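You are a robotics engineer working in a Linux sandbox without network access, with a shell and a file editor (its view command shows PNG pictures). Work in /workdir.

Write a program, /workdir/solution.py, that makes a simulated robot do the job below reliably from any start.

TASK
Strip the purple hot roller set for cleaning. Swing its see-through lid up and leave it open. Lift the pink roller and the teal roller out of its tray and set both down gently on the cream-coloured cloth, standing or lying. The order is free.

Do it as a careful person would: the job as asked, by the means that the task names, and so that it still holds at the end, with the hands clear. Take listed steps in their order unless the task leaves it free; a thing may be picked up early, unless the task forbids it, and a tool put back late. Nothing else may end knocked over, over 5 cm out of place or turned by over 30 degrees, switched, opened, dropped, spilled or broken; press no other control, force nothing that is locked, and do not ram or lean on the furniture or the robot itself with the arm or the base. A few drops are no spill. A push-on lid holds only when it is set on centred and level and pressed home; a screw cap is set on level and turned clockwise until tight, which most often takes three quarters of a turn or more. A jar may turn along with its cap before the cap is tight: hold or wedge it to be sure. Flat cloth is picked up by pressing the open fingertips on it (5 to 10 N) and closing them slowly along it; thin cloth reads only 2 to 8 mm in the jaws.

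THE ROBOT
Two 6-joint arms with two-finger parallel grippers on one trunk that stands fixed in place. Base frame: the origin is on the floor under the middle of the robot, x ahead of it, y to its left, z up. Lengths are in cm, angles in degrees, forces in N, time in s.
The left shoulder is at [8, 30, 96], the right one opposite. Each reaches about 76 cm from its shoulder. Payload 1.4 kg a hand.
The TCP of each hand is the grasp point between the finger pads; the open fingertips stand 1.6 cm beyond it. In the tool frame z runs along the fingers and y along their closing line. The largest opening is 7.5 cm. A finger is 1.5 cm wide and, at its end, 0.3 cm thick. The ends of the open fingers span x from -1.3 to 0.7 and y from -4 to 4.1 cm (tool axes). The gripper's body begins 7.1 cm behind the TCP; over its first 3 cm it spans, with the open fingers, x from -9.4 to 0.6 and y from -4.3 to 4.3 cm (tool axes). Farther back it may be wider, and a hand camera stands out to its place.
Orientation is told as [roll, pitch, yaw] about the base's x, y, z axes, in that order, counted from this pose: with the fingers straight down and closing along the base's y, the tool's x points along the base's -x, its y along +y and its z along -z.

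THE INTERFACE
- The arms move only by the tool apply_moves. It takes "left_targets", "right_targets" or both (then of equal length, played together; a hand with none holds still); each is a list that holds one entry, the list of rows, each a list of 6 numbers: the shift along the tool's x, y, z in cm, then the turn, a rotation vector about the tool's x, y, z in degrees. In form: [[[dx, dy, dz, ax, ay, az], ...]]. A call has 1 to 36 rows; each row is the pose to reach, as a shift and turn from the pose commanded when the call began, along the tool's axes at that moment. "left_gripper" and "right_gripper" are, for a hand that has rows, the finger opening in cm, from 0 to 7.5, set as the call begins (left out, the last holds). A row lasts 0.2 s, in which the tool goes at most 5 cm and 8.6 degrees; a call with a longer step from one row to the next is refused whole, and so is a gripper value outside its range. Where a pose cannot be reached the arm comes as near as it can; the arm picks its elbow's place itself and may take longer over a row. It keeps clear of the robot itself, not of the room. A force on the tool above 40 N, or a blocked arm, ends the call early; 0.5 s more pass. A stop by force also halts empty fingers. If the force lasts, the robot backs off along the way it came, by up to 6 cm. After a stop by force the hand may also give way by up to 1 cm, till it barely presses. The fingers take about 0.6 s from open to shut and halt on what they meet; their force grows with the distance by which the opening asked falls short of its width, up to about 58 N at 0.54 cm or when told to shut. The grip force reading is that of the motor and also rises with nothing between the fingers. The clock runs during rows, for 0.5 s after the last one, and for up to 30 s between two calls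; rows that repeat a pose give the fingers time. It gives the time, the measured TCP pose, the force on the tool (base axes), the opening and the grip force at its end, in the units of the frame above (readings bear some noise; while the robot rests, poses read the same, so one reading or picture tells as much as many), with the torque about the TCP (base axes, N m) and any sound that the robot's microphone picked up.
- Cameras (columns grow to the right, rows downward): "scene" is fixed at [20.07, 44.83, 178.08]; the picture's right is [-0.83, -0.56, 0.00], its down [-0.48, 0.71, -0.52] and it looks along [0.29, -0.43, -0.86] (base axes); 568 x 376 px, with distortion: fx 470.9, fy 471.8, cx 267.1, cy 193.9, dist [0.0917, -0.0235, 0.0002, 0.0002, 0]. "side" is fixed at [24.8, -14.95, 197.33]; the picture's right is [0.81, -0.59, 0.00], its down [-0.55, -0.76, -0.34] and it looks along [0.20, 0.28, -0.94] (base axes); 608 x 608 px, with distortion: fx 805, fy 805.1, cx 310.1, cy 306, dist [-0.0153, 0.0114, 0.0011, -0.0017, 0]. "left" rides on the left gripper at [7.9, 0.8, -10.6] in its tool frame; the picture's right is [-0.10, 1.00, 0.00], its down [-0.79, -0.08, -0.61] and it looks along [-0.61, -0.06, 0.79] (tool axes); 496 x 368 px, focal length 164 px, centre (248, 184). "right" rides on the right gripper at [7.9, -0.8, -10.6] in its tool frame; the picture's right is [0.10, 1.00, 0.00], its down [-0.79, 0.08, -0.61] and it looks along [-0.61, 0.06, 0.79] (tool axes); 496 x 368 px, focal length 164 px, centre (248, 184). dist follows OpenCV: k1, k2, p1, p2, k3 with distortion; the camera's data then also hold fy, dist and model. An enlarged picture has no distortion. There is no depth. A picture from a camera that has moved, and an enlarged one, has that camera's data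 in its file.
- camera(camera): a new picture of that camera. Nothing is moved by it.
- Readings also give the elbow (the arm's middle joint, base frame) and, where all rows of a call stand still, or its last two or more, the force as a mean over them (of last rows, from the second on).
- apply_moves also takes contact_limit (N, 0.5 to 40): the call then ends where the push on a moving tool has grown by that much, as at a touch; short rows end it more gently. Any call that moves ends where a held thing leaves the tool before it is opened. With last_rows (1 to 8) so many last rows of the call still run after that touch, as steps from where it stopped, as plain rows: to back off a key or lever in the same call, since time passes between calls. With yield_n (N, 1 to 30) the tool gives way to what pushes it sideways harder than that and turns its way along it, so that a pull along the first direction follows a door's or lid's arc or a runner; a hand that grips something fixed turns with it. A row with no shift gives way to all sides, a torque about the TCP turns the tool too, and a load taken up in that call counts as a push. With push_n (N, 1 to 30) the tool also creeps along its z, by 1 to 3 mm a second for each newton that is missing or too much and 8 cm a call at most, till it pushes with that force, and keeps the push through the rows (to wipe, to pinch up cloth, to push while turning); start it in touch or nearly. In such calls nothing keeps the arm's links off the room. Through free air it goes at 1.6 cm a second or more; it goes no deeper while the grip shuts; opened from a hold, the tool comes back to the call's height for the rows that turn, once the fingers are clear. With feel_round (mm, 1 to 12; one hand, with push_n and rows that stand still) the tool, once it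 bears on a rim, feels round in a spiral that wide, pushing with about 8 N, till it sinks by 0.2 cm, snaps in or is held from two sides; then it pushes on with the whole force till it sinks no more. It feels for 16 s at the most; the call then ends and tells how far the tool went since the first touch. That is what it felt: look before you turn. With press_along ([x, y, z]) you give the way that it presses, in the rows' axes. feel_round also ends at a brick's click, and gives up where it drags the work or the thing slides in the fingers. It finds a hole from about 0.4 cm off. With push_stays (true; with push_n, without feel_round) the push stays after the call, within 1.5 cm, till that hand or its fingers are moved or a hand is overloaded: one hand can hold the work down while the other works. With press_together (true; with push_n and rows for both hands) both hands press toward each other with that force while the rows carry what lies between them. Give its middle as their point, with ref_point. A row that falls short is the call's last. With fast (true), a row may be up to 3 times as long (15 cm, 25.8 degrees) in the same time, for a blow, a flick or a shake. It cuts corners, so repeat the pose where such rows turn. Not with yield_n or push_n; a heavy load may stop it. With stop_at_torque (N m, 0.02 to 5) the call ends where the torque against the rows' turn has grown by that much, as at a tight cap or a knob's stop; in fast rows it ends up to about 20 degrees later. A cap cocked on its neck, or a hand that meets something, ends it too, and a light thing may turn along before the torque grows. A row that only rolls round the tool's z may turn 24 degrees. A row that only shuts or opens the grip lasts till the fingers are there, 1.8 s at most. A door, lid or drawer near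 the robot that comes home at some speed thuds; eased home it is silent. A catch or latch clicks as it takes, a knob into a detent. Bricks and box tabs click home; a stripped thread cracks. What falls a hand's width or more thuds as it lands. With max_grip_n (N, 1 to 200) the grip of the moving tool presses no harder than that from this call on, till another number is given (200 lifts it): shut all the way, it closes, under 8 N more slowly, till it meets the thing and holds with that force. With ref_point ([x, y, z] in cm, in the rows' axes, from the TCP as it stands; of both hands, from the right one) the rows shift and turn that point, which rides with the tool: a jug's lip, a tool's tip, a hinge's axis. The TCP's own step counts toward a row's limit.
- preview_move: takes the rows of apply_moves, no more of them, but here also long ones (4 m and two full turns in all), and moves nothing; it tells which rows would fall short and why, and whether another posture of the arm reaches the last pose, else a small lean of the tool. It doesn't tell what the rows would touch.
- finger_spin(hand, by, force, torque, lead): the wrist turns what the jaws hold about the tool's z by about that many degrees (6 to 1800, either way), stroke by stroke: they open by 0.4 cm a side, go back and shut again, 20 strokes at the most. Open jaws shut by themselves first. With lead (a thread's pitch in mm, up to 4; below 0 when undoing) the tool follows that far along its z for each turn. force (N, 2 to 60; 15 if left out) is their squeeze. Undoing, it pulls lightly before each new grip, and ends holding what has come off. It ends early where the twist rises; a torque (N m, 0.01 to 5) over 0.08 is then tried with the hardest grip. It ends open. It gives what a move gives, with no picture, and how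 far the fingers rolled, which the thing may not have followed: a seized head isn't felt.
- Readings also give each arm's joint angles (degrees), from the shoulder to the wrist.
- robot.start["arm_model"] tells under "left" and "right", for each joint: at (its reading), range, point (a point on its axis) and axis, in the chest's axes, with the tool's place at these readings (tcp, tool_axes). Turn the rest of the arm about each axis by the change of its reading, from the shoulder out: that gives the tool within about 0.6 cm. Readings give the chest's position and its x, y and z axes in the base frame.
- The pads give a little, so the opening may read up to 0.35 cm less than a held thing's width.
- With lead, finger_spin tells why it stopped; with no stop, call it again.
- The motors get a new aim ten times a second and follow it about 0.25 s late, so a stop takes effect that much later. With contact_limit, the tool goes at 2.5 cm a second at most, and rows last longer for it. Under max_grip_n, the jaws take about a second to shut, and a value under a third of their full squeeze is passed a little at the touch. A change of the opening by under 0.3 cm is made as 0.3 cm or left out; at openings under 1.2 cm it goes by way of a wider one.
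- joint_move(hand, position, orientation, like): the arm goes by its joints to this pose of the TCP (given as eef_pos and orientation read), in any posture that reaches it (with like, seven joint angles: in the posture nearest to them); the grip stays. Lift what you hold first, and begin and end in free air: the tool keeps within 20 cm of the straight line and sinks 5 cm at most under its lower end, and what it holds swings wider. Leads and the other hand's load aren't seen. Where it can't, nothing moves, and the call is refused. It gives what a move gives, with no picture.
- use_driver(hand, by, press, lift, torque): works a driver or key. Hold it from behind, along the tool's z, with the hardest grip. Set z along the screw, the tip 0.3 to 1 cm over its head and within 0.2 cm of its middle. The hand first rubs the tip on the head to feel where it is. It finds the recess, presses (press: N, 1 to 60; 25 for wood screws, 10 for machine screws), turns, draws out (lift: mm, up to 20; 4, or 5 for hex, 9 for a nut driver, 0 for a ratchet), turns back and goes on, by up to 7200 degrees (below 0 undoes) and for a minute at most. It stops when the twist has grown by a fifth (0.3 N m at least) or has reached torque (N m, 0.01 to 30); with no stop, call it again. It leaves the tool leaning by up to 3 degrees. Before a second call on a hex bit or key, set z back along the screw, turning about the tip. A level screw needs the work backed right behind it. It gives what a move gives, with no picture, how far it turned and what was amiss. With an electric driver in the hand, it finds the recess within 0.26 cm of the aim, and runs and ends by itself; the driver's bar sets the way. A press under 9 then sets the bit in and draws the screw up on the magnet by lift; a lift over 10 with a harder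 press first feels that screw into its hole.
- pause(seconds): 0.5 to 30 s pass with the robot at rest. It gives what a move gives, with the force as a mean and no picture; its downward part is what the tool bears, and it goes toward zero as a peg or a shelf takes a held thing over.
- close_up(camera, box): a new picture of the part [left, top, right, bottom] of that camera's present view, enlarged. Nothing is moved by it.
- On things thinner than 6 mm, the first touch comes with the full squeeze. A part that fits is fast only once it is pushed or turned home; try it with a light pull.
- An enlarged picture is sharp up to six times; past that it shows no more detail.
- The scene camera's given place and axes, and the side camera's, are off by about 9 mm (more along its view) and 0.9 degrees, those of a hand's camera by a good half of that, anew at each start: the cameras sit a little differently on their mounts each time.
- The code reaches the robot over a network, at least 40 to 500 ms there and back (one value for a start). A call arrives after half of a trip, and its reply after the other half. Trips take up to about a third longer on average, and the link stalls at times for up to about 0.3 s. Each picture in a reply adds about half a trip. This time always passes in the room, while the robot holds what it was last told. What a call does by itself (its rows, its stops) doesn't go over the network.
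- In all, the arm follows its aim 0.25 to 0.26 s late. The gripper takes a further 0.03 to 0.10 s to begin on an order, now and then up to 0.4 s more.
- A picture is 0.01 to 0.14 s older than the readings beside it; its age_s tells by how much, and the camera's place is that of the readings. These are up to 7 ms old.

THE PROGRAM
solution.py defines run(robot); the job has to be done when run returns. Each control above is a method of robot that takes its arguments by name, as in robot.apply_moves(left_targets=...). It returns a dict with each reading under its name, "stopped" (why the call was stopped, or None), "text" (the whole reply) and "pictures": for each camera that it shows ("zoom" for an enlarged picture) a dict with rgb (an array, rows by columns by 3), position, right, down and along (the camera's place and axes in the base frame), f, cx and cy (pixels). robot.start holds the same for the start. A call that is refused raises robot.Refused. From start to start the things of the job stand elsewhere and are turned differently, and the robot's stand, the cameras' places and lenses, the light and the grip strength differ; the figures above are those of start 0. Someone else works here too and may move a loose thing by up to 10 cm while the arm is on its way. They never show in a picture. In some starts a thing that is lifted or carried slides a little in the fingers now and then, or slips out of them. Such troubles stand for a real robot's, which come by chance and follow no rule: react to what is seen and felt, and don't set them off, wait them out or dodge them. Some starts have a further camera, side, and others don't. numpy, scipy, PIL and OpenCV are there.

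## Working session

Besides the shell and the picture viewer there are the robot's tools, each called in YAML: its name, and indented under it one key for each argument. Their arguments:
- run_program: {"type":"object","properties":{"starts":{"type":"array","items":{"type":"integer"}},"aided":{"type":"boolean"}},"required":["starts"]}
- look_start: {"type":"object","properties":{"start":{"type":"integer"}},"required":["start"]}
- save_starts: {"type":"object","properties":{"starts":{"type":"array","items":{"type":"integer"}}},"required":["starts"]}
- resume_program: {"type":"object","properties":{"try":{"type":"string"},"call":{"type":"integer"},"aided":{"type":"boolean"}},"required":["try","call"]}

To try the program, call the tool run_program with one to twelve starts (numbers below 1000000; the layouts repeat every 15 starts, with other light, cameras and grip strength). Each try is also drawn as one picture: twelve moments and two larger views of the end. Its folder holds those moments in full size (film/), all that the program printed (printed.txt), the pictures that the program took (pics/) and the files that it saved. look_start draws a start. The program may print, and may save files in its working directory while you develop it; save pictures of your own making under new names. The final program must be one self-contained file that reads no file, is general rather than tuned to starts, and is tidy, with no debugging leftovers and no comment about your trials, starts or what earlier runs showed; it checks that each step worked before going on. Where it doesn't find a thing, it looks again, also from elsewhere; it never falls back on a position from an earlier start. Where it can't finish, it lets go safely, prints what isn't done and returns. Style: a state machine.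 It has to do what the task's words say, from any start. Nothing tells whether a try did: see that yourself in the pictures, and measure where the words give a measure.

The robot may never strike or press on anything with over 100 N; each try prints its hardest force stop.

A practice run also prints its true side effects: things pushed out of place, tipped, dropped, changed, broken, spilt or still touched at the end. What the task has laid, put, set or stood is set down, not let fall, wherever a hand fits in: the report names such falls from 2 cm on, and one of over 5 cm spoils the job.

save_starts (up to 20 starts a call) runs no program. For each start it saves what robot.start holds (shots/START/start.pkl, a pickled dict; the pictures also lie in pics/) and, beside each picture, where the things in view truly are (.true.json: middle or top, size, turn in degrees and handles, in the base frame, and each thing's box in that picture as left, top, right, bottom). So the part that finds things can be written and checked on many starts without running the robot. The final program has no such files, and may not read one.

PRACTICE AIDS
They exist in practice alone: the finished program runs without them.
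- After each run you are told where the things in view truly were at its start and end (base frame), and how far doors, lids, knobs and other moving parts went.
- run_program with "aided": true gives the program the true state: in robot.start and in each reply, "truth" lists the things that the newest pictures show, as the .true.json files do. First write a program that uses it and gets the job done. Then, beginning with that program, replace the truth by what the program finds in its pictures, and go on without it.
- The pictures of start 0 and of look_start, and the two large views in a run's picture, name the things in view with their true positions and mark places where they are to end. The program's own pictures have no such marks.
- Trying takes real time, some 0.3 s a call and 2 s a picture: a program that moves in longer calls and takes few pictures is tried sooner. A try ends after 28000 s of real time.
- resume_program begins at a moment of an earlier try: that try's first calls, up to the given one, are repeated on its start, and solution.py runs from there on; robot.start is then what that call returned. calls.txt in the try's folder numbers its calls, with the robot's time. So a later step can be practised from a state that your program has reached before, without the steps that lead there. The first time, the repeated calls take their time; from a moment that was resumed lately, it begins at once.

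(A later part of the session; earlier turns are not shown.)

```bash
cd /workdir && cat src/a_geom.py src/b_view.py src/c_case.py
```

```text
import enum
import itertools

import cv2
import numpy as np
from scipy import ndimage
from scipy.spatial.transform import Rotation

UP = np.array([0.0, 0.0, 1.0])


# ---------------------------------------------------------------- geometry

def unit(v):
    v = np.asarray(v, float)
    return v / (np.linalg.norm(v, axis=-1, keepdims=True) + 1e-12)


def turn(rotvec_deg):
    return cv2.Rodrigues(np.radians(np.asarray(rotvec_deg, float)))[0]


def rotvec(matrix):
    return Rotation.from_matrix(matrix).as_rotvec(degrees=True)


def tool_axes(roll, pitch, yaw):
    return Rotation.from_euler("xyz", [roll, pitch, yaw], degrees=True).as_matrix() @ np.diag([-1.0, 1.0, -1.0])


def heading(v):
    return float(np.degrees(np.arctan2(v[1], v[0])))


def box_points(lo, hi, radius=0.0):
    """Points whose convex hull is a box with rounded edges."""
    signs = np.array(list(itertools.product((-1, 1), repeat=3)), float)
    lo, hi = np.array(lo, float), np.array(hi, float)
    core = (lo + hi) / 2 + signs * ((hi - lo) / 2 - radius)
    if not radius:
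        return core
    ways = unit([w for w in itertools.product((0, 1), repeat=3) if any(w)])
    return (core[:, None] + radius * signs[:, None] * ways).reshape(-1, 3)


def box_distance(points, lo, hi):
    """Signed distance of points from an axis-aligned box."""
    d = np.maximum(np.array(lo) - points, points - np.array(hi))
    return np.linalg.norm(np.maximum(d, 0), axis=-1) + np.minimum(d.max(-1), 0)


def ray_meets(starts, end, lo, hi):
    """Whether the lines from starts to end pass through an axis-aligned box."""
    way = end - starts + 1e-9
    a, b = (np.array(lo) - starts) / way, (np.array(hi) - starts) / way
    return np.maximum(np.minimum(a, b).max(-1), 0) < np.minimum(np.maximum(a, b).min(-1), 1)


class Pose:
    """A rigid placement: axes R (as columns) and origin p."""

    def __init__(self, p=(0, 0, 0), R=np.eye(3)):
        self.p, self.R = np.array(p, float), np.array(R, float)

    def __matmul__(self, other):
        return Pose(self.at(other.p), self.R @ other.R)

    def at(self, points):
        return np.asarray(points, float) @ self.R.T + self.p

    def local(self, points):
        return (np.asarray(points, float) - self.p) @ self.R

    def inverse(self):
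        return Pose(-self.R.T @ self.p, self.R.T)

    def shifted(self, shift):
        return Pose(self.p + shift, self.R)

    def nudged(self, x, about=(0, 0, 0)):
        """Shifted by x[:3] and turned by x[3:6] about a local point, both in the outer axes."""
        R = turn(x[3:6]) @ self.R
        return Pose(self.at(about) + x[:3] - R @ np.asarray(about, float), R)

    def toward(self, other, share):
        return Pose(self.p + share * (other.p - self.p), self.R @ turn(share * rotvec(self.R.T @ other.R)))


def climb(score, start, steps, rounds=4):
    """Pattern search for a maximum; the steps are halved in each round."""
    x, steps = np.array(start, float), np.array(steps, float)
    best = score(x)
    for _ in range(rounds):
        for _ in range(25):
            origin = x
            for i, sign in itertools.product(np.flatnonzero(steps), (1, -1)):
                trial = x.copy()
                trial[i] += sign * steps[i]
                value = score(trial)
                if value > best:
                    x, best = trial, value
            if x is origin:
                break
            value = score(2 * x - origin)
            if value > best:
                x, best = 2 * x - origin, value
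        steps /= 2
    return x, best


# ---------------------------------------------------------------- pictures

class View:
    """A picture with its camera, its colour maps and the part that the robot hides."""

    def __init__(self, picture):
        u, _, vt = np.linalg.svd(np.column_stack([picture["right"], picture["down"], picture["along"]]))
        self.pose = Pose(picture["position"], u @ vt)
        self.focal = np.array([picture["f"], picture.get("fy", picture["f"])], float)
        self.centre = np.array([picture["cx"], picture["cy"]], float) - 0.5
        self.dist = np.array(picture["dist"], float) if picture.get("dist") is not None else np.zeros(5)
        self.rgb = cv2.GaussianBlur(np.asarray(picture["rgb"], np.float32), (0, 0), 0.9)
        self.shape = self.rgb.shape[:2]
        r, g, b = np.moveaxis(self.rgb, -1, 0)
        self.light = (r + g + b) / 3
        self.warmth = (r - b) / (r + g + b + 30)
        self.magenta = (r + b - 2 * g) / (r + g + b + 30)
        self.magenta -= np.clip(np.percentile(self.magenta, 25) + 0.005, -0.04, 0.025)
        self.reference = np.median(self.warmth) - 0.06, 0.7 * np.median(self.light)
        self.hidden = np.zeros(self.shape, bool)

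    def project(self, points):
        c = self.pose.local(points)
        xy = np.clip(c[..., :2] / np.maximum(c[..., 2:], 0.3), -20, 20)
        if self.dist.any():
            k1, k2, p1, p2, k3 = self.dist
            x, y = xy[..., 0], xy[..., 1]
            r2 = np.minimum(x * x + y * y, 1.0)
            k = 1 + r2 * (k1 + r2 * (k2 + r2 * k3))
            xy = np.stack([x * k + 2 * p1 * x * y + p2 * (r2 + 2 * x * x),
                           y * k + 2 * p2 * x * y + p1 * (r2 + 2 * y * y)], -1)
        return xy * self.focal + self.centre

    def rays(self, pixels):
        xy = (np.asarray(pixels, float).reshape(-1, 2) - self.centre) / self.focal
        if self.dist.any():
            xy = cv2.undistortPoints(xy[:, None], np.eye(3), self.dist)[:, 0]
        return unit(np.c_[xy, np.ones(len(xy))] @ self.pose.R.T).reshape(np.shape(pixels)[:-1] + (3,))

    def at_height(self, pixels, z):
        rays = self.rays(pixels)
        return self.pose.p + rays * (z - self.pose.p[2]) / np.minimum(rays[..., 2:], -1e-3)

    def pixels_per_cm(self, point):
        return self.focal[0] / max(self.pose.local(point)[2], 1.0)

    def sample(self, image, pixels, outside=0.0):
        uv = np.asarray(pixels, float)
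        return ndimage.map_coordinates(image, [uv[..., 1], uv[..., 0]], float, order=1, cval=outside)

    def silhouette(self, solids, shrink=1):
        """Mask of convex solids, each given by its points."""
        mask = np.zeros((self.shape[0] // shrink, self.shape[1] // shrink), np.uint8)
        for points in solids:
            points = points[self.pose.local(points)[:, 2] > 1.0]
            if len(points) > 2:
                corners = np.round(((self.project(points) + 0.5) / shrink - 0.5) * 8).astype(np.int32)
                cv2.fillConvexPoly(mask, cv2.convexHull(corners), 1, cv2.LINE_8, 3)
        return mask

    def coverage(self, likeness, shrink):
        """A score of solids: the likeness (-1 to 1) summed over their visible silhouette."""
        size = (self.shape[1] // shrink, self.shape[0] // shrink)
        small = cv2.resize((likeness * ~self.hidden).astype(np.float32)[:size[1] * shrink, :size[0] * shrink],
                           size, interpolation=cv2.INTER_AREA)
        return lambda solids: float((small * self.silhouette(solids, shrink)).sum()) * shrink ** 2


def fit_edges(view, channel, outline, spread, reaches, contrast, blocked=None):
    """Fit a model's outline to the edges where channel falls outward.

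    outline(x) gives points, outward normals and a mask of those to use; spread is the prior's
    deviation of each parameter. Returns x and which points met an edge or could have.
    """
    spread = np.array(spread, float)
    x = np.zeros(len(spread))
    blocked = view.hidden if blocked is None else blocked | view.hidden
    for reach in reaches:
        points, normals, usable = outline(x)
        uv = view.project(points)
        out = unit(view.project(points + 0.05 * normals) - uv)
        offsets = np.arange(-reach - 2.0, reach + 2.1, 0.5)
        lines = uv[:, None] + offsets[:, None] * out[:, None]
        side = out[:, None, ::-1] * [1, -1]
        profile = np.mean([view.sample(channel, lines + k * side) for k in (-1.5, 0, 1.5)], 0)
        clear = view.sample(blocked, lines, 1.0) < 0.01
        clear = clear[:, :-8] & clear[:, 4:-4] & clear[:, 8:]
        fall = (profile[:, 1:-7] - profile[:, 7:-1]) * clear
        offsets = offsets[4:-4]
        peak = np.argmax(fall * np.exp(-0.5 * (offsets / (reach + 1.0)) ** 2), 1)
        near = np.abs(offsets - offsets[peak, None]) <= 1.5
        strength = fall[np.arange(len(peak)), peak]
        mass = np.maximum(fall - 0.6 * strength[:, None], 0) * near + 1e-9
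        gap = (mass * offsets).sum(1) / mass.sum(1)
        usable = usable & clear[:, len(offsets) // 2]
        trust = usable * np.clip(strength / contrast - 0.4, 0, 1)
        slope = np.column_stack([((view.project(outline(x + 0.01 * s)[0]) - uv) * out).sum(1) / 0.01
                                 for s in np.diag(spread)])
        step = np.zeros(len(x))
        for width in (reach, reach / 2, max(reach / 4, 1.0), max(reach / 4, 1.0)):
            weight = trust / (1 + ((gap - slope @ step) / width) ** 2) ** 2 / 2
            normal = slope.T @ (slope * weight[:, None]) + np.eye(len(x))
            step = np.linalg.solve(normal, slope.T @ (gap * weight) - x / spread)
        x = x + step * spread
    met = (trust > 0.3) & (np.abs(gap - slope @ step) < 2.0)
    return x, met, usable


def blobs(mask, least):
    """Pixel coordinates of each connected part of a mask, largest first."""
    count, labels, stats, _ = cv2.connectedComponentsWithStats(mask.astype(np.uint8))
    order = sorted(range(1, count), key=lambda i: -stats[i, cv2.CC_STAT_AREA])
    return [np.argwhere(labels == i)[:, ::-1] for i in order if stats[i, cv2.CC_STAT_AREA] >= least]


# ---------------------------------------------------------------- the roller set

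# Its own frame: origin on the counter under its middle, x toward the hinge, z up.
BODY = ((-7.0, -11.0, 0.7), (7.0, 11.0, 6.1), 1.0)
LID = ((-6.5, -10.5, 5.7), (6.5, 10.5, 12.85), 0.5)
TAB = ((-8.3, -2.5, 6.6), (-6.5, 2.5, 7.2), 0.25)
TRAY = ((-6.1, -10.1, 6.1), (6.1, 10.1, 8.5))
WALLS = (((-6.1, -10.1, 6.1), (-5.8, 10.1, 8.5)), ((5.8, -10.1, 6.1), (6.1, 10.1, 8.5)),
         ((-6.1, -10.1, 6.1), (6.1, -9.8, 8.5)), ((-6.1, 9.8, 6.1), (6.1, 10.1, 8.5)))
LID_WALLS = (((-6.5, -10.5, 6.1), (-6.2, 10.5, 12.9)), ((6.2, -10.5, 6.1), (6.5, 10.5, 12.9)),
             ((-6.5, -10.5, 6.1), (6.5, -10.2, 12.9)), ((-6.5, 10.2, 6.1), (6.5, 10.5, 12.9)),
             ((-6.5, -10.5, 12.5), (6.5, 10.5, 12.9)))
SWITCH = ((-8.8, -7.6, 1.0), (-7.0, -5.4, 5.4))
PLATE = ((-7.7, 1.0), (-5.45, 5.4))
LETTERING = ((0.05, 2.68), (6.0, 3.67))
HINGE = np.array([6.7, 0.0, 6.2])
BLUR_SHIFT = 0.85


def box_edges(lo, hi, radius, spacing=0.6):
    """Samples along the edges of a rounded box: axis point, direction, the two faces' normals, radius."""
    lo, hi, rows = np.array(lo) + radius, np.array(hi) - radius, []
    for i, j, k in ((0, 1, 2), (1, 2, 0), (2, 0, 1)):
        count = max(1, int((hi[i] - lo[i]) / spacing))
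        for t, sj, sk in itertools.product((np.arange(count) + 0.5) / count, (-1, 1), (-1, 1)):
            point = np.where([(axis == j and sj > 0) or (axis == k and sk > 0) for axis in range(3)], hi, lo)
            point[i] += t * (hi[i] - lo[i])
            rows.append(np.r_[point, np.eye(3)[i], sj * np.eye(3)[j], sk * np.eye(3)[k], radius])
    return np.array(rows)


def mark_edges(lo, hi, spacing=0.3):
    """Samples round a pale rectangle on the set's front, with normals that point into it."""
    rows = []
    for i in (0, 1):
        count = int((hi[i] - lo[i]) / spacing)
        for t, (level, sign) in itertools.product((np.arange(count) + 0.5) / count, ((lo, 1), (hi, -1))):
            point = np.r_[BODY[0][0], level]
            point[1 + i] = lo[i] + t * (hi[i] - lo[i])
            rows.append(np.r_[point, np.eye(3)[1 + i], np.tile(sign * np.eye(3)[2 - i], 2), 0.0])
    return np.array(rows)


def edge_outline(edges, pose, eye):
    """Where these edges form the outline for an eye: points, outward normals and a mask."""
    point, way, a, b = edges[:, :12].reshape(-1, 4, 3).transpose(1, 0, 2)
    normal = unit(np.cross(way, point - pose.local(eye)))
    normal *= np.sign((normal * (a + b)).sum(1))[:, None]
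    shown = np.minimum((normal * a).sum(1), (normal * b).sum(1)) >= 0
    return pose.at(point + edges[:, 12:] * normal), normal @ pose.R.T, shown


class Case:
    """The roller set: where it stands, how far its lid is open, and the share of its edges that a fit met."""

    body_points, lid_points, tray_points = box_points(*BODY), box_points(*LID), box_points(*TRAY)
    body_edges, lid_edges, tab_edges = box_edges(*BODY), box_edges(*LID), box_edges(*TAB, 0.15)
    front_edges = np.vstack([mark_edges(*PLATE), mark_edges(*LETTERING)])

    def __init__(self, pose, angle, quality=0.0):
        self.pose, self.angle, self.quality = pose, float(angle), quality
        swing = turn([0, angle, 0])
        self.lid = pose @ Pose(HINGE - swing @ HINGE, swing)

    @property
    def yaw(self):
        return heading(self.pose.R[:, 1]) - 90

    def nudged(self, x):
        return Case(self.pose.nudged(x, (-4, 0, 5)), self.angle + x[6])

    def solids(self):
        return [self.pose.at(self.body_points), self.lid.at(self.lid_points)]

    def outline(self, eye):
        parts = [edge_outline(self.body_edges, self.pose, eye), edge_outline(self.lid_edges, self.lid, eye),
                 edge_outline(self.tab_edges, self.lid, eye), edge_outline(self.front_edges, self.pose, eye)]
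        return [np.concatenate(column) for column in zip(*parts)]

    def hides(self, eye, points):
        """Whether the set stands between an eye and points."""
        return np.any([ray_meets(frame.local(points), frame.local(eye), *box[:2]) for frame, box in
                       [(self.lid, LID), (self.pose, BODY)] + [(self.pose, wall) for wall in WALLS]], 0)

    def distance(self, points):
        here, at_lid = self.pose.local(points), self.lid.local(points)
        return np.min([box_distance(here, *box[:2]) for box in (BODY, SWITCH) + WALLS]
                      + [box_distance(at_lid, *box[:2]) for box in LID_WALLS + (TAB,)], 0)

    def in_tray(self, points):
        return box_distance(self.pose.local(points)[..., :2], TRAY[0][:2], TRAY[1][:2]) < 0


def purple(view):
    return np.clip((view.magenta - 0.055) / 0.03, -1, 1)


def purple_pixels(view):
    patches = blobs((purple(view) > 0) & ~view.hidden, 150)
    return np.vstack([patch for patch in patches if len(patch) > 0.1 * len(patches[0])]) if patches else None


def refine_case(view, case, spread):
    """The set, fitted to its edges in a picture."""
    eye, scale = view.pose.p, view.pixels_per_cm(case.pose.at((-4, 0, 5)))
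    part = np.repeat(range(4), [len(e) for e in (Case.body_edges, Case.lid_edges, Case.tab_edges, Case.front_edges)])
    facing = unit(case.pose.local(eye) - (-7, 0, 3))[0] < -0.5 and scale > 6
    body = view.silhouette([case.pose.at(np.vstack([Case.body_points, Case.tray_points]))])
    lid = view.silhouette([case.lid.at(Case.lid_points), case.pose.at(Case.tray_points)])
    points, normals, shown = case.outline(eye)
    beyond = view.project(points + 0.7 * normals)[None]
    shown &= np.choose(part, [view.sample(lid, beyond)[0] < 0.5, view.sample(body, beyond)[0] < 0.5,
                              facing, facing])

    def outline(x):
        points, normals, _ = case.nudged(x).outline(eye)
        return points - normals * BLUR_SHIFT / scale, normals, shown

    reaches = [max(3.0, np.round(scale * cm)) for cm in (0.7, 0.5, 0.3, 0.2, 0.2)]
    x, met, usable = fit_edges(view, view.magenta, outline, spread, reaches, 0.04)
    fitted = case.nudged(x)
    return Case(fitted.pose, fitted.angle, met.sum() / max(usable.sum(), 60))


def match_case(view, guesses, spread, least=0.5):
    """Slide guesses of the set onto the purple in a picture and fit the best one's edges.

    spread tells how far its place, axes and lid angle may be off. Returns None unless the least
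    share of its edges is met.
    """
    seen = purple_pixels(view)
    if seen is None or not guesses:
        return None
    cover, spread, ray = view.coverage(purple(view), 2), np.array(spread, float), view.rays(seen.mean(0))
    steep = ray[2] < -0.5
    ways = np.eye(7)
    ways[:3, 2] = ray / ray[2] if steep else UP
    steps = np.minimum(spread / 2, [1, 1, 4 if steep else 1, 3, 3, 8, 10]) * (spread > 0.5)

    def slide(guess, onto_purple):
        middle = np.mean([solid.mean(0) for solid in guess.solids()], 0)
        on_ray = view.at_height(seen.mean(0), middle[2]) if steep else \
            view.pose.p + ray * np.linalg.norm(middle - view.pose.p)
        start = np.r_[(on_ray - middle) * onto_purple, 0, 0, 0, 0]

        def score(x):
            x = start + ways @ x
            return cover(guess.nudged(x).solids()) / len(seen) - 0.002 * np.sum((x / spread) ** 2)

        best, value = climb(score, np.zeros(7), steps)
        return value, guess.nudged(start + ways @ best)

    slid = [slide(guess, onto_purple) for guess in guesses for onto_purple in (False, True)]
    fits = [refine_case(view, case, spread) for case in (max(slid, key=lambda found: found[0])[1], guesses[0])]
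    case = max(fits, key=lambda fit: fit.quality)
    note('fit', view, case, case.quality, fits[0].quality, fits[1].quality)  #DEV
    return case if case.quality > least else None


def first_guesses(view):
    """Shut sets that face the robot, as far from the camera as the size of the purple suggests."""
    seen = purple_pixels(view)
    if seen is None:
        return []
    ray = view.rays(seen.mean(0))
    area = np.abs(ray) @ [22 * 12, 14 * 12, 22 * 14]
    middle = view.pose.p + ray * view.focal[0] * np.sqrt(0.9 * area / len(seen))
    return [Case(Pose(middle - 6.5 * UP, turn(yaw * UP)), 0) for yaw in (-40, 0, 40)]
```

```bash
cd /workdir && cat src/d_arm.py src/e_things.py
```

```text
# ---------------------------------------------------------------- the arms

# Sections of a finger in tool axes: z, x of its slanted edge, thickness. Its other edge is straight.
FINGER = np.array([(1.8, -0.7, 0.08), (0.8, -1.6, 0.3), (-0.4, -2.47, 0.5), (-1.4, -3.1, 0.73),
                   (-2.3, -3.7, 1.13), (-3.2, -4.3, 1.5), (-4.3, -6.0, 1.97), (-5.4, -9.4, 2.4)])
FINGER_EDGE = 0.6
PALM = ((-9.6, -6.6, -9.5), (0.9, 6.6, -5.6))
WIDE_OPEN = 7.5
SAG = np.array([0.0, 0.0, 0.5])


def finger_sections(opening, side, play=0.0):
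    """Corners of each section of one finger: inner and outer at the straight edge, then at the slanted one."""
    z, slant, thickness = FINGER.T
    inner, outer = side * (opening / 2 + 0.07 - play), side * (opening / 2 + 0.07 + play + thickness)
    corners = [(FINGER_EDGE + play, inner), (FINGER_EDGE + play, outer), (slant - play, inner), (slant - play, outer)]
    return np.stack([np.column_stack(np.broadcast_arrays(x, y, z + play)) for x, y in corners], 1)


def finger_edges(opening):
    """Samples along the fingers' outline as their own camera sees it."""
    rows = []
    for side in (-1, 1):
        corners = finger_sections(opening, side)[:-1]
        for line, outward in ((np.vstack([corners[0, 0], corners[:, 2]]), -side), (corners[:, 1], side)):
            rows += [np.r_[a + t * (b - a), unit(b - a), 0, outward, 0, 0, outward, 0, 0]
                     for a, b in zip(line, line[1:]) for t in (0.15, 0.5, 0.85)]
    return np.array(rows)


def hand_solids(opening):
    pieces = [box_points(*PALM)]
    for side in (-1, 1):
        corners = finger_sections(opening, side, 0.15)
        pieces += [corners[i:i + 2].reshape(-1, 3) for i in range(len(corners) - 1)]
    return pieces


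def hand_spheres(opening):
    """Centres and radii of spheres that cover the outside of fingers, palm, wrist and camera."""
    fingers = np.vstack([finger_sections(opening, side) for side in (-1, 1)])
    fingers = np.concatenate([fingers, (fingers[:, :2] + fingers[:, 2:]) / 2], 1).reshape(-1, 3)
    palm = np.array(list(itertools.product((-9.0, -4.0, 0.2), np.linspace(-5.5, 5.5, 7), (-6.4, -9.0))))
    wrist = [(-4.4, 0, z) for z in (-11, -14, -17, -20)]
    stalk = [(x, 0, -12.4) for x in (1, 3.5, 6)]
    camera = [(8.9, y, -12.2) for y in (-0.8, 0.8)]
    parts = ((fingers, 0.1), (palm, 0.6), (wrist, 3.0), (stalk, 1.0), (camera, 1.9))
    return np.vstack([p for p, _ in parts]), np.concatenate([[r] * len(p) for p, r in parts])


def fit_mount(view, mount, opening):
    """Where the hand camera truly sits on the tool, from the fingers in its picture; None if unclear."""
    view.pose, edges = mount, finger_edges(opening)
    points, normals, _ = edge_outline(edges, Pose(), mount.p)
    out = 2 * unit(view.project(points + 0.05 * normals) - view.project(points))
    across = np.arange(-1.2, 1.21, 0.1)
    shifts = np.array(list(itertools.product(across, across, np.arange(-2.4, 2.41, 0.3)))) @ mount.R.T
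    uv = view.project(points - shifts[:, None])
    outside, inside = view.sample(view.light, uv + out, 50), view.sample(view.light, uv - out, 50)
    shift = shifts[np.argmax(np.clip((outside - inside) / (outside + inside + 10), -0.2, 0.25).sum(1))]

    def tool(x):
        return Pose(-shift).nudged(x, mount.p + shift)

    x, met, _ = fit_edges(view, -np.sqrt(view.light), lambda x: edge_outline(edges, tool(x), mount.p),
                          [0.5, 0.5, 0.5, 0.3, 0.3, 0.3], (4, 3, 3), 1.0)
    return tool(x).inverse() @ mount if met.mean() > 0.6 else None


class Chain:
    """An arm's joints, to tell which poses it reaches."""

    def __init__(self, start, side):
        model = start["arm_model"][side]
        chest = Pose(start["chest position"], np.array(start["chest axes"]).T)
        self.real = real = np.linalg.norm(model["axis"], axis=1) > 0.5
        self.home, self.limits = np.array(model["at"])[real], np.array(model["range"])[real]
        self.points, self.axes = chest.at(model["point"])[real], unit(model["axis"])[real] @ chest.R.T
        self.tool = chest @ Pose(model["tcp"], np.array(model["tool_axes"]).T)
        self.shoulder, self.solved = self.points[0], self.home

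    def forward(self, angles):
        link, points, axes = Pose(), [], []
        for point, axis, angle in zip(self.points, self.axes, angles - self.home):
            points.append(link.at(point))
            axes.append(link.R @ axis)
            swing = turn(axis * angle)
            link = link @ Pose(point - swing @ point, swing)
        return link @ self.tool, np.array(points), np.array(axes)

    def reaches(self, goal):
        for angles in (self.solved, self.home):
            before = np.inf
            for _ in range(30):
                tool, points, axes = self.forward(angles)
                error = np.r_[goal.p - tool.p, 20 * cv2.Rodrigues(goal.R @ tool.R.T)[0].ravel()]
                size = np.linalg.norm(error)
                if size < 0.1:
                    self.solved = angles
                    return True
                if abs(size - before) < 0.01:
                    break
                slope, before = np.vstack([np.cross(axes, tool.p - points).T, 20 * axes.T]), size
                step = np.degrees(np.linalg.solve(slope.T @ slope + 3 * np.eye(len(angles)), slope.T @ error))
                step *= min(1.0, 25 / np.abs(step).max())
                angles = np.clip(angles + step, self.limits[:, 0] + 2, self.limits[:, 1] - 2)
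        return False


class Setback(Exception):
    """A step did not work."""


class Arm:
    """One arm, moved in the frame of the scene.

    drift and bend turn its readings into the true tool pose, as last seen through its camera;
    trim is how far its command has to lie from the pose that it is to rest at.
    """

    def __init__(self, robot, side):
        self.robot, self.side, self.reading = robot, side, robot.start
        self.sign = 1 if side == "left" else -1
        self.chain = Chain(robot.start, side)
        self.drift, self.bend, self.trim, self.aim = np.zeros(3), np.eye(3), np.r_[SAG, 0, 0, 0], self.read
        self.whole = View(robot.start["pictures"][side])
        self.given_mount, self.mounts = self.read.inverse() @ self.whole.pose, []
        self.registered = False

    @property
    def read(self):
        return Pose(self.reading[self.side + "_eef_pos"], tool_axes(*self.reading[self.side + "_orientation"]))

    @property
    def pose(self):
        return Pose(self.read.p + self.drift, self.read.R @ self.bend)

    @property
    def opening(self):
        return self.reading[self.side + "_width"]

    @property
    def mount(self):
        if not self.mounts:
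            return self.given_mount
        places = np.array([mount.p for mount in self.mounts])
        return self.mounts[np.argmin(np.linalg.norm(places - places[:, None], axis=2).sum(1))]

    def as_read(self, pose):
        return Pose(pose.p - self.drift, pose.R @ self.bend.T)

    def correct(self, true_pose):
        self.drift, self.bend, self.registered = true_pose.p - self.read.p, self.read.R.T @ true_pose.R, True

    def backed(self, distance):
        return self.pose.shifted(-distance * self.pose.R[:, 2])

    def bearing(self, point):
        return heading(point - self.chain.shoulder)

    def reaches(self, pose, spare=1.0):
        goal = self.as_read(pose)
        return self.chain.reaches(goal.shifted(SAG + spare * unit(goal.p - self.chain.shoulder + 20 * UP)))

    def eased(self, pose, tool_point=(0, 0, 0), spare=1.0):
        """The pose, leant forward about tool_point as far as the arm needs to reach it; None if it cannot."""
        while pose.R[2, 2] < 0:
            if self.reaches(pose, spare):
                return pose
            pose = pose.nudged(np.r_[0, 0, 0, -2 * pose.R[:, 1]], tool_point)
        return None

    def leaning(self, point, lean, yaw, tool_point=(0, 0, 0), spare=1.0):
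        axes = tool_axes(0, -lean, yaw)
        return self.eased(Pose(point - axes @ np.asarray(tool_point, float), axes), tool_point, spare)

    def solids(self):
        """Convex pieces that cover the arm and its hand."""
        angles = np.array(self.reading[self.side + "_joint angles"])[self.chain.real]
        joints = np.vstack([self.chain.forward(angles)[1], self.read.at([(-4.4, 0, -8), (8.9, 0, -12.2)])])
        ball = box_points((-5, -5, -5), (5, 5, 5), 5.0)
        return ([np.vstack([a + ball, b + ball]) for a, b in zip(joints, joints[1:])]
                + [self.read.at(box_points((-10, -7, -9), (2, 7, 3)))])

    def send(self, aims, **options):
        for first in range(0, len(aims), 36):
            part = aims[first:first + 36]
            rows = [np.r_[self.aim.local(aim.p), rotvec(self.aim.R.T @ aim.R)].tolist() for aim in part]
            self.reading = self.robot.apply_moves(**{self.side + "_targets": [rows]}, **options)
            self.aim = part[-1]
            note('move', self, len(part), options)  #DEV
            if self.reading["stopped"] or "out of reach" in self.reading["text"]:
                self.trim = np.r_[SAG, 0, 0, 0]
                self.aim = self.read.nudged(self.trim)
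                raise Setback(f"the {self.side} arm stopped: {self.reading['stopped'] or 'out of reach'}")

    def move(self, goals, step=3.0, rest=1, opening=None):
        """Go through poses in straight lines, at step cm a row."""
        aims = [self.aim]
        for goal in goals:
            last, aim = aims[-1], self.as_read(goal).nudged(self.trim)
            count = max(np.linalg.norm(aim.p - last.p) / step,
                        np.linalg.norm(rotvec(last.R.T @ aim.R)) / min(7.0, 3 * step), 1)
            aims += [last.toward(aim, share) for share in np.linspace(0, 1, int(np.ceil(count)) + 1)[1:]]
        self.send(aims[1:] + aims[-1:] * rest, **({} if opening is None else {self.side + "_gripper": opening}))

    def path(self, goals, spacing=2.5):
        """Poses along straight lines through the goals, on which the hand leans as its reach demands."""
        poses = []
        for last, goal in zip([self.pose] + goals, goals):
            shares = np.linspace(0, 1, int(np.linalg.norm(goal.p - last.p) / spacing) + 2)[1:]
            poses += [self.eased(pose, spare=0.3) or pose for pose in (last.toward(goal, share) for share in shares)]
        return poses

    def travel(self, goals, step=3.0, opening=None):
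        self.trim = np.r_[SAG, 0, 0, 0]
        self.move(self.path(goals), step, opening=opening)

    def error(self, goal):
        return np.r_[goal.p - self.pose.p, rotvec(goal.R @ self.pose.R.T)]

    def settle(self, goal, tolerance=0.25, tries=4):
        """Trim the command until the soft arm rests at the goal."""
        tolerance, most = np.r_[np.ones(3) * tolerance, 2.5, 2.5, 2.5], np.repeat([2.5, 5], 3)
        for _ in range(tries):
            error = self.error(goal)
            if np.all(np.abs(error) < tolerance):
                break
            self.trim = np.clip(self.trim + 0.9 * error * (np.abs(error) > tolerance / 2), -most, most)
            self.move([goal], 1.0)

    def grip(self, force):
        self.send([self.aim] * 10, **{self.side + "_gripper": 0.0}, max_grip_n=force)

    def release(self, opening):
        self.send([self.aim] * 4, **{self.side + "_gripper": opening})

    def frame(self, points):
        """The box of the hand camera's picture that shows these points and the fingers."""
        self.whole.pose = self.pose @ self.mount
        fingers = [self.pose.at(finger_sections(self.opening, side)[:5].reshape(-1, 3)) for side in (-1, 1)]
        uv, size = self.whole.project(np.vstack([points] + fingers)), np.array(self.whole.shape[::-1])
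        lo, hi = np.maximum(uv.min(0) - 20, 0), np.minimum(uv.max(0) + 20, size)
        extent = size * np.clip(((hi - lo) / size).max(), 0.5, 1.0)
        corner = np.clip((lo + hi - extent) / 2, 0, size - extent)
        return [int(v) for v in np.r_[corner, corner + extent]]

    def look(self, points=None):
        """A picture from the hand, enlarged to the given points."""
        if points is None:
            view = View(self.robot.camera(camera=self.side)["pictures"][self.side])
        else:
            view = View(self.robot.close_up(camera=self.side, box=self.frame(points))["pictures"]["zoom"])
        if len(self.mounts) < 3 and self.opening > 5.5:
            self.mounts += filter(None, [fit_mount(view, self.given_mount, self.opening)])
        view.pose = self.pose @ self.mount
        view.hidden = view.silhouette([self.pose.at(solid) for solid in hand_solids(self.opening)]) > 0
        return view


# ---------------------------------------------------------------- rollers and cloth

ROLLER_RADIUS, ROLLER_WAIST, ROLLER_LENGTH = 1.55, 1.42, 6.0
ROLLER_SHIFT = {"teal": 0.6, "pink": 0.1}
CLOTH_SIDE = 26


def ramp(value, width):
    return np.clip(value / width, -1, 1)


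def balance(view, case):
    """Measure warmth and shade from the set's own purple, which takes the light's cast out of a picture."""
    body = (view.silhouette(case.solids()[:1]) > 0) & (view.magenta > 0.12) & ~view.hidden
    if body.sum() > 100:
        view.reference = np.median(view.warmth[body]), np.median(view.light[body])
    return view


def roller_likeness(view, colour):
    """1 where a pixel has this roller's colour or lies in its bore, 0 where the other may hide it, else -1."""
    warmth, shade = view.warmth - view.reference[0], np.log((view.light + 10) / (view.reference[1] + 10))
    teal = np.minimum(ramp(-0.09 - view.magenta, 0.06), ramp(-0.13 - warmth, 0.06))
    pink = np.minimum(ramp(view.magenta - 0.075, 0.04),
                      ramp(warmth + 0.25 * view.magenta + 0.04 * shade - 0.065, 0.025))
    own, other = (teal, pink) if colour == "teal" else (pink, teal)
    bore = ndimage.binary_fill_holes(own > 0.5) & (own <= 0.5)
    return np.where(bore, 1.0, np.where(other > 0, 0.0, own))


class Roller:
    def __init__(self, colour, middle, axis):
        self.colour, self.middle, self.axis = colour, np.array(middle, float), unit(axis)

    @property
    def standing(self):
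        return abs(self.axis[2]) > 0.7

    def carried(self, pose):
        return Roller(self.colour, pose.at(self.middle), pose.R @ self.axis)

    def points(self):
        a = unit(np.cross(self.axis, (0.6, 0.8, 0.1)))
        angles = np.linspace(0, 2 * np.pi, 12, endpoint=False)[:, None]
        ring = ROLLER_RADIUS * (np.cos(angles) * a + np.sin(angles) * np.cross(self.axis, a))
        return np.vstack([self.middle + ring + t * self.axis for t in np.linspace(-3, 3, 5)])

    def distance(self, points):
        along = (points - self.middle) @ self.axis
        across = np.linalg.norm(points - self.middle - along[..., None] * self.axis, axis=-1)
        return box_distance(np.stack([along, across], -1), (-3, -9), (3, ROLLER_RADIUS))

    def outline(self, eye):
        """Points round its silhouette and their outward normals."""
        sight = unit(self.middle - eye)
        side = unit(np.cross(self.axis, sight))
        deep = np.cross(side, self.axis)
        points = [self.middle + t * self.axis + s * ROLLER_WAIST * side
                  for s in (-1, 1) for t in np.linspace(-2.3, 2.3, 14)]
        normals = [s * side for s in (-1, 1) for _ in range(14)]
        for s, angle in itertools.product((-1, 1), np.radians(np.linspace(-50, 50, 7))):
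            end = self.middle + 3 * s * self.axis
            far = np.sign(s * self.axis @ (eye - end)) or 1
            points.append(end + ROLLER_RADIUS * (np.sin(angle) * side + far * np.cos(angle) * deep))
            normals.append(s * self.axis)
        return np.array(points), np.array(normals)


def roller_evidence(view, likeness, case, middles, axis, other):
    """For rollers at these places: how well the picture agrees (-1 to 1), and how much of each it shows."""
    eye = view.pose.p
    sight = unit(middles - eye)
    side = unit(np.cross(axis, sight))
    long = np.cross(sight, side)
    foreshortened = np.abs(sight @ axis)[:, None]
    half = 3 * np.sqrt(1 - foreshortened ** 2) + ROLLER_RADIUS * foreshortened
    t, s = np.array(list(itertools.product((-0.9, -0.45, 0, 0.45, 0.9), (-1.0, 0, 1.0)))).T
    inside = middles[:, None] + (3 * t)[:, None] * axis + s[:, None] * side[:, None]
    t, s = np.array(list(itertools.product((-0.7, 0, 0.7), (-2.1, 2.1))) + [(-1.2, 0), (1.2, 0)]).T
    outside = middles[:, None] + (half * t)[..., None] * long[:, None] + s[:, None] * side[:, None]
    covered = view.hidden.astype(np.float32)
    uv = view.project(inside)
    shown = (view.sample(covered, uv, 1.0) < 0.5) & ~case.hides(eye, inside)
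    if other is not None:
        behind = np.linalg.norm(middles - eye, axis=1) > np.linalg.norm(other.middle - eye)
        shown &= ~(behind[:, None] & (view.sample(view.silhouette([other.points()]), uv) > 0.5))
    around = np.maximum(view.sample(likeness, view.project(outside), -1.0), 0).mean(1)
    return (view.sample(likeness, uv) * shown).mean(1) - 1.5 * around * shown.mean(1), shown.mean(1)


def find_roller(colour, views, case, other=None, last=None):
    """Search tray and counter for the place, standing or lying, that the pictures agree on best.

    Away from the set, on which they are aligned, they may differ a little about the place.
    Returns how well they agree (0 to 1) and the roller.
    """
    likeness = [roller_likeness(view, colour) for view in views]
    x, y = np.mgrid[-30:20:0.5, -55:45:0.5]
    feet = case.pose.at(np.stack([x, y, 0 * x], -1))
    in_tray = case.in_tray(feet)
    feet[..., 2] += np.where(in_tray, TRAY[0][2], 0.2)
    hint = np.any([(view.sample(like, view.project(feet + rise * UP), -1.0) > 0.3)
                   for view, like in zip(views, likeness) for rise in (1.5, 3)], 0)
    hint &= case.distance(feet + 1.5 * UP) > 0.9
    best = (0, None)
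    for axis in [UP] + [turn(way * UP)[0] for way in range(0, 180, 15)] if hint.any() else []:
        middles = feet[hint] + UP * (3 if axis[2] else ROLLER_RADIUS)
        agreed, shown, grid = 0, 0.3, np.full(x.shape, -1.0)
        for view, like in zip(views, likeness):
            grid[hint], share = roller_evidence(view, like, case, middles, axis, other)
            nearby = np.where(in_tray, ndimage.maximum_filter(grid, 3), ndimage.maximum_filter(grid, 7))
            agreed, shown = agreed + 0.8 * nearby[hint] + 0.2 * grid[hint], shown + share
        values = agreed / shown
        close = np.linalg.norm(middles - middles[np.argmax(values)], axis=1) < 2
        roller = Roller(colour, np.average(middles, 0, np.maximum(values - values.max() + 0.25, 0) * close), axis)
        unmoved = last is not None and np.linalg.norm(last.middle - roller.middle) < 2 and abs(last.axis @ axis) > 0.9
        best = max(best, (values.max() - 0.08 * (not roller.standing) + 0.15 * unmoved, roller), key=lambda b: b[0])
    note('roller', colour, float(best[0]), best[1], hint.sum())  #DEV
    return best


def slide_roller(view, roller, case, other, reach):
    """The roller, moved along its support by up to reach to where a picture shows it."""
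    steps = np.linspace(-reach, reach, 13)
    shifts = np.array(list(itertools.product(steps, steps, [0])))
    agreed, _ = roller_evidence(view, roller_likeness(view, roller.colour), case, roller.middle + shifts,
                                roller.axis, other)
    return roller.carried(Pose(shifts[np.argmax(agreed - 0.1 * np.linalg.norm(shifts, axis=1))]))


def refine_roller(view, roller, case, spread, other=None):
    """Fit a roller's edges in a near picture; returns it and the share of edges met (None if hidden)."""
    eye, scale = view.pose.p, view.pixels_per_cm(roller.middle)
    channel = -view.magenta if roller.colour == "teal" else view.magenta + view.warmth
    blocked = None
    if other is not None and np.linalg.norm(other.middle - eye) < np.linalg.norm(roller.middle - eye):
        blocked = view.silhouette([other.points()]) > 0
    points, _ = roller.outline(eye)
    shown = ~case.hides(eye, points - 0.3 * UP)

    def moved(x):
        return Roller(roller.colour, roller.middle + x[:3], turn(x[3:6]) @ roller.axis)

    def outline(x):
        points, normals = moved(x).outline(eye)
        return points + normals * (x[6] - ROLLER_SHIFT[roller.colour] / scale), normals, shown

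    reaches = [max(3.0, np.round(scale * cm)) for cm in (0.9, 0.5, 0.3, 0.2)]
    x, met, usable = fit_edges(view, channel, outline, [*spread, 0.06], reaches, 0.05, blocked)
    return moved(x), met.sum() / usable.sum() if usable.sum() >= 8 else None


def cloth_evidence(view, case, places):
    """For places on the counter: cream (1), something else (-1) or not seen (0)."""
    ring = np.array([p for p in itertools.product(range(-18, 12, 2), range(-20, 21, 2), [0])
                     if 3 < box_distance(np.array(p), *BODY[:2]) < 11])

    def sampled(points):
        uv = view.project(points)
        shown = (view.sample(view.hidden.astype(np.float32), uv, 1.0) < 0.5) & ~case.hides(view.pose.p, points)
        return shown, [view.sample(image, uv) for image in (view.warmth, view.magenta, view.light)]

    shown, colours = sampled(case.pose.at(ring))
    if shown.sum() < 20:
        return np.zeros(places.shape[:-1])
    wood = shown & (colours[0] >= np.median(colours[0][shown]))
    bare = [np.median(colour[wood]) for colour in colours]
    shown, (warmth, magenta, light) = sampled(places)
    shown = shown * np.clip((unit(view.pose.p - places)[..., 2] - 0.15) / 0.2, 0, 1)
    return shown * np.min([ramp(bare[0] - 0.045 - warmth, 0.02), ramp(warmth - bare[0] + 0.14, 0.02),
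                           ramp(0.04 - np.abs(magenta - bare[1]), 0.015), ramp(light / bare[2] - 0.6, 0.3)], 0)


def find_cloth(views, case, last=None):
    """The pose of the cream square on the counter; None if it is not seen.

    Given where it was last, it is taken to lie there unless it is seen clearly better close by.
    """
    x, y = np.mgrid[-45:45, -75:65]
    places = case.pose.at(np.stack([x, y, 0 * x], -1))
    evidence = np.sum([cloth_evidence(view, case, places) for view in views], 0)
    evidence = np.clip(evidence, -1, 1).astype(np.float32)
    away = np.linalg.norm(places - last.p, axis=-1) if last else np.zeros(x.shape)
    offsets = np.stack(np.mgrid[-24:25, -24:25], -1)
    value, middle, best_yaw = -1, None, None
    for yaw in range(-45, 45, 3):
        depth = -box_distance(offsets @ turn(yaw * UP)[:2, :2], [-CLOTH_SIDE / 2] * 2, [CLOTH_SIDE / 2] * 2)
        inner, border = depth > 0.5, (depth < -0.5) & (depth > -4)
        score = cv2.filter2D(evidence, -1, inner / inner.sum() - 0.5 * border / border.sum(),
                             borderType=cv2.BORDER_CONSTANT)
        score = np.where((np.abs(x) <= 20) & (away < 13), score - 0.1 * (away > 2.5), -1)
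        if score.max() > value:
            value, middle, best_yaw = score.max(), np.unravel_index(np.argmax(score), score.shape), yaw
    note('cloth', float(value), places[middle], best_yaw, away[middle])  #DEV
    if value < (0.4 if last else 0.75) or (last and away[middle] <= 2.5):
        return last
    return Pose(places[middle], turn((case.yaw + best_yaw) * UP))
```

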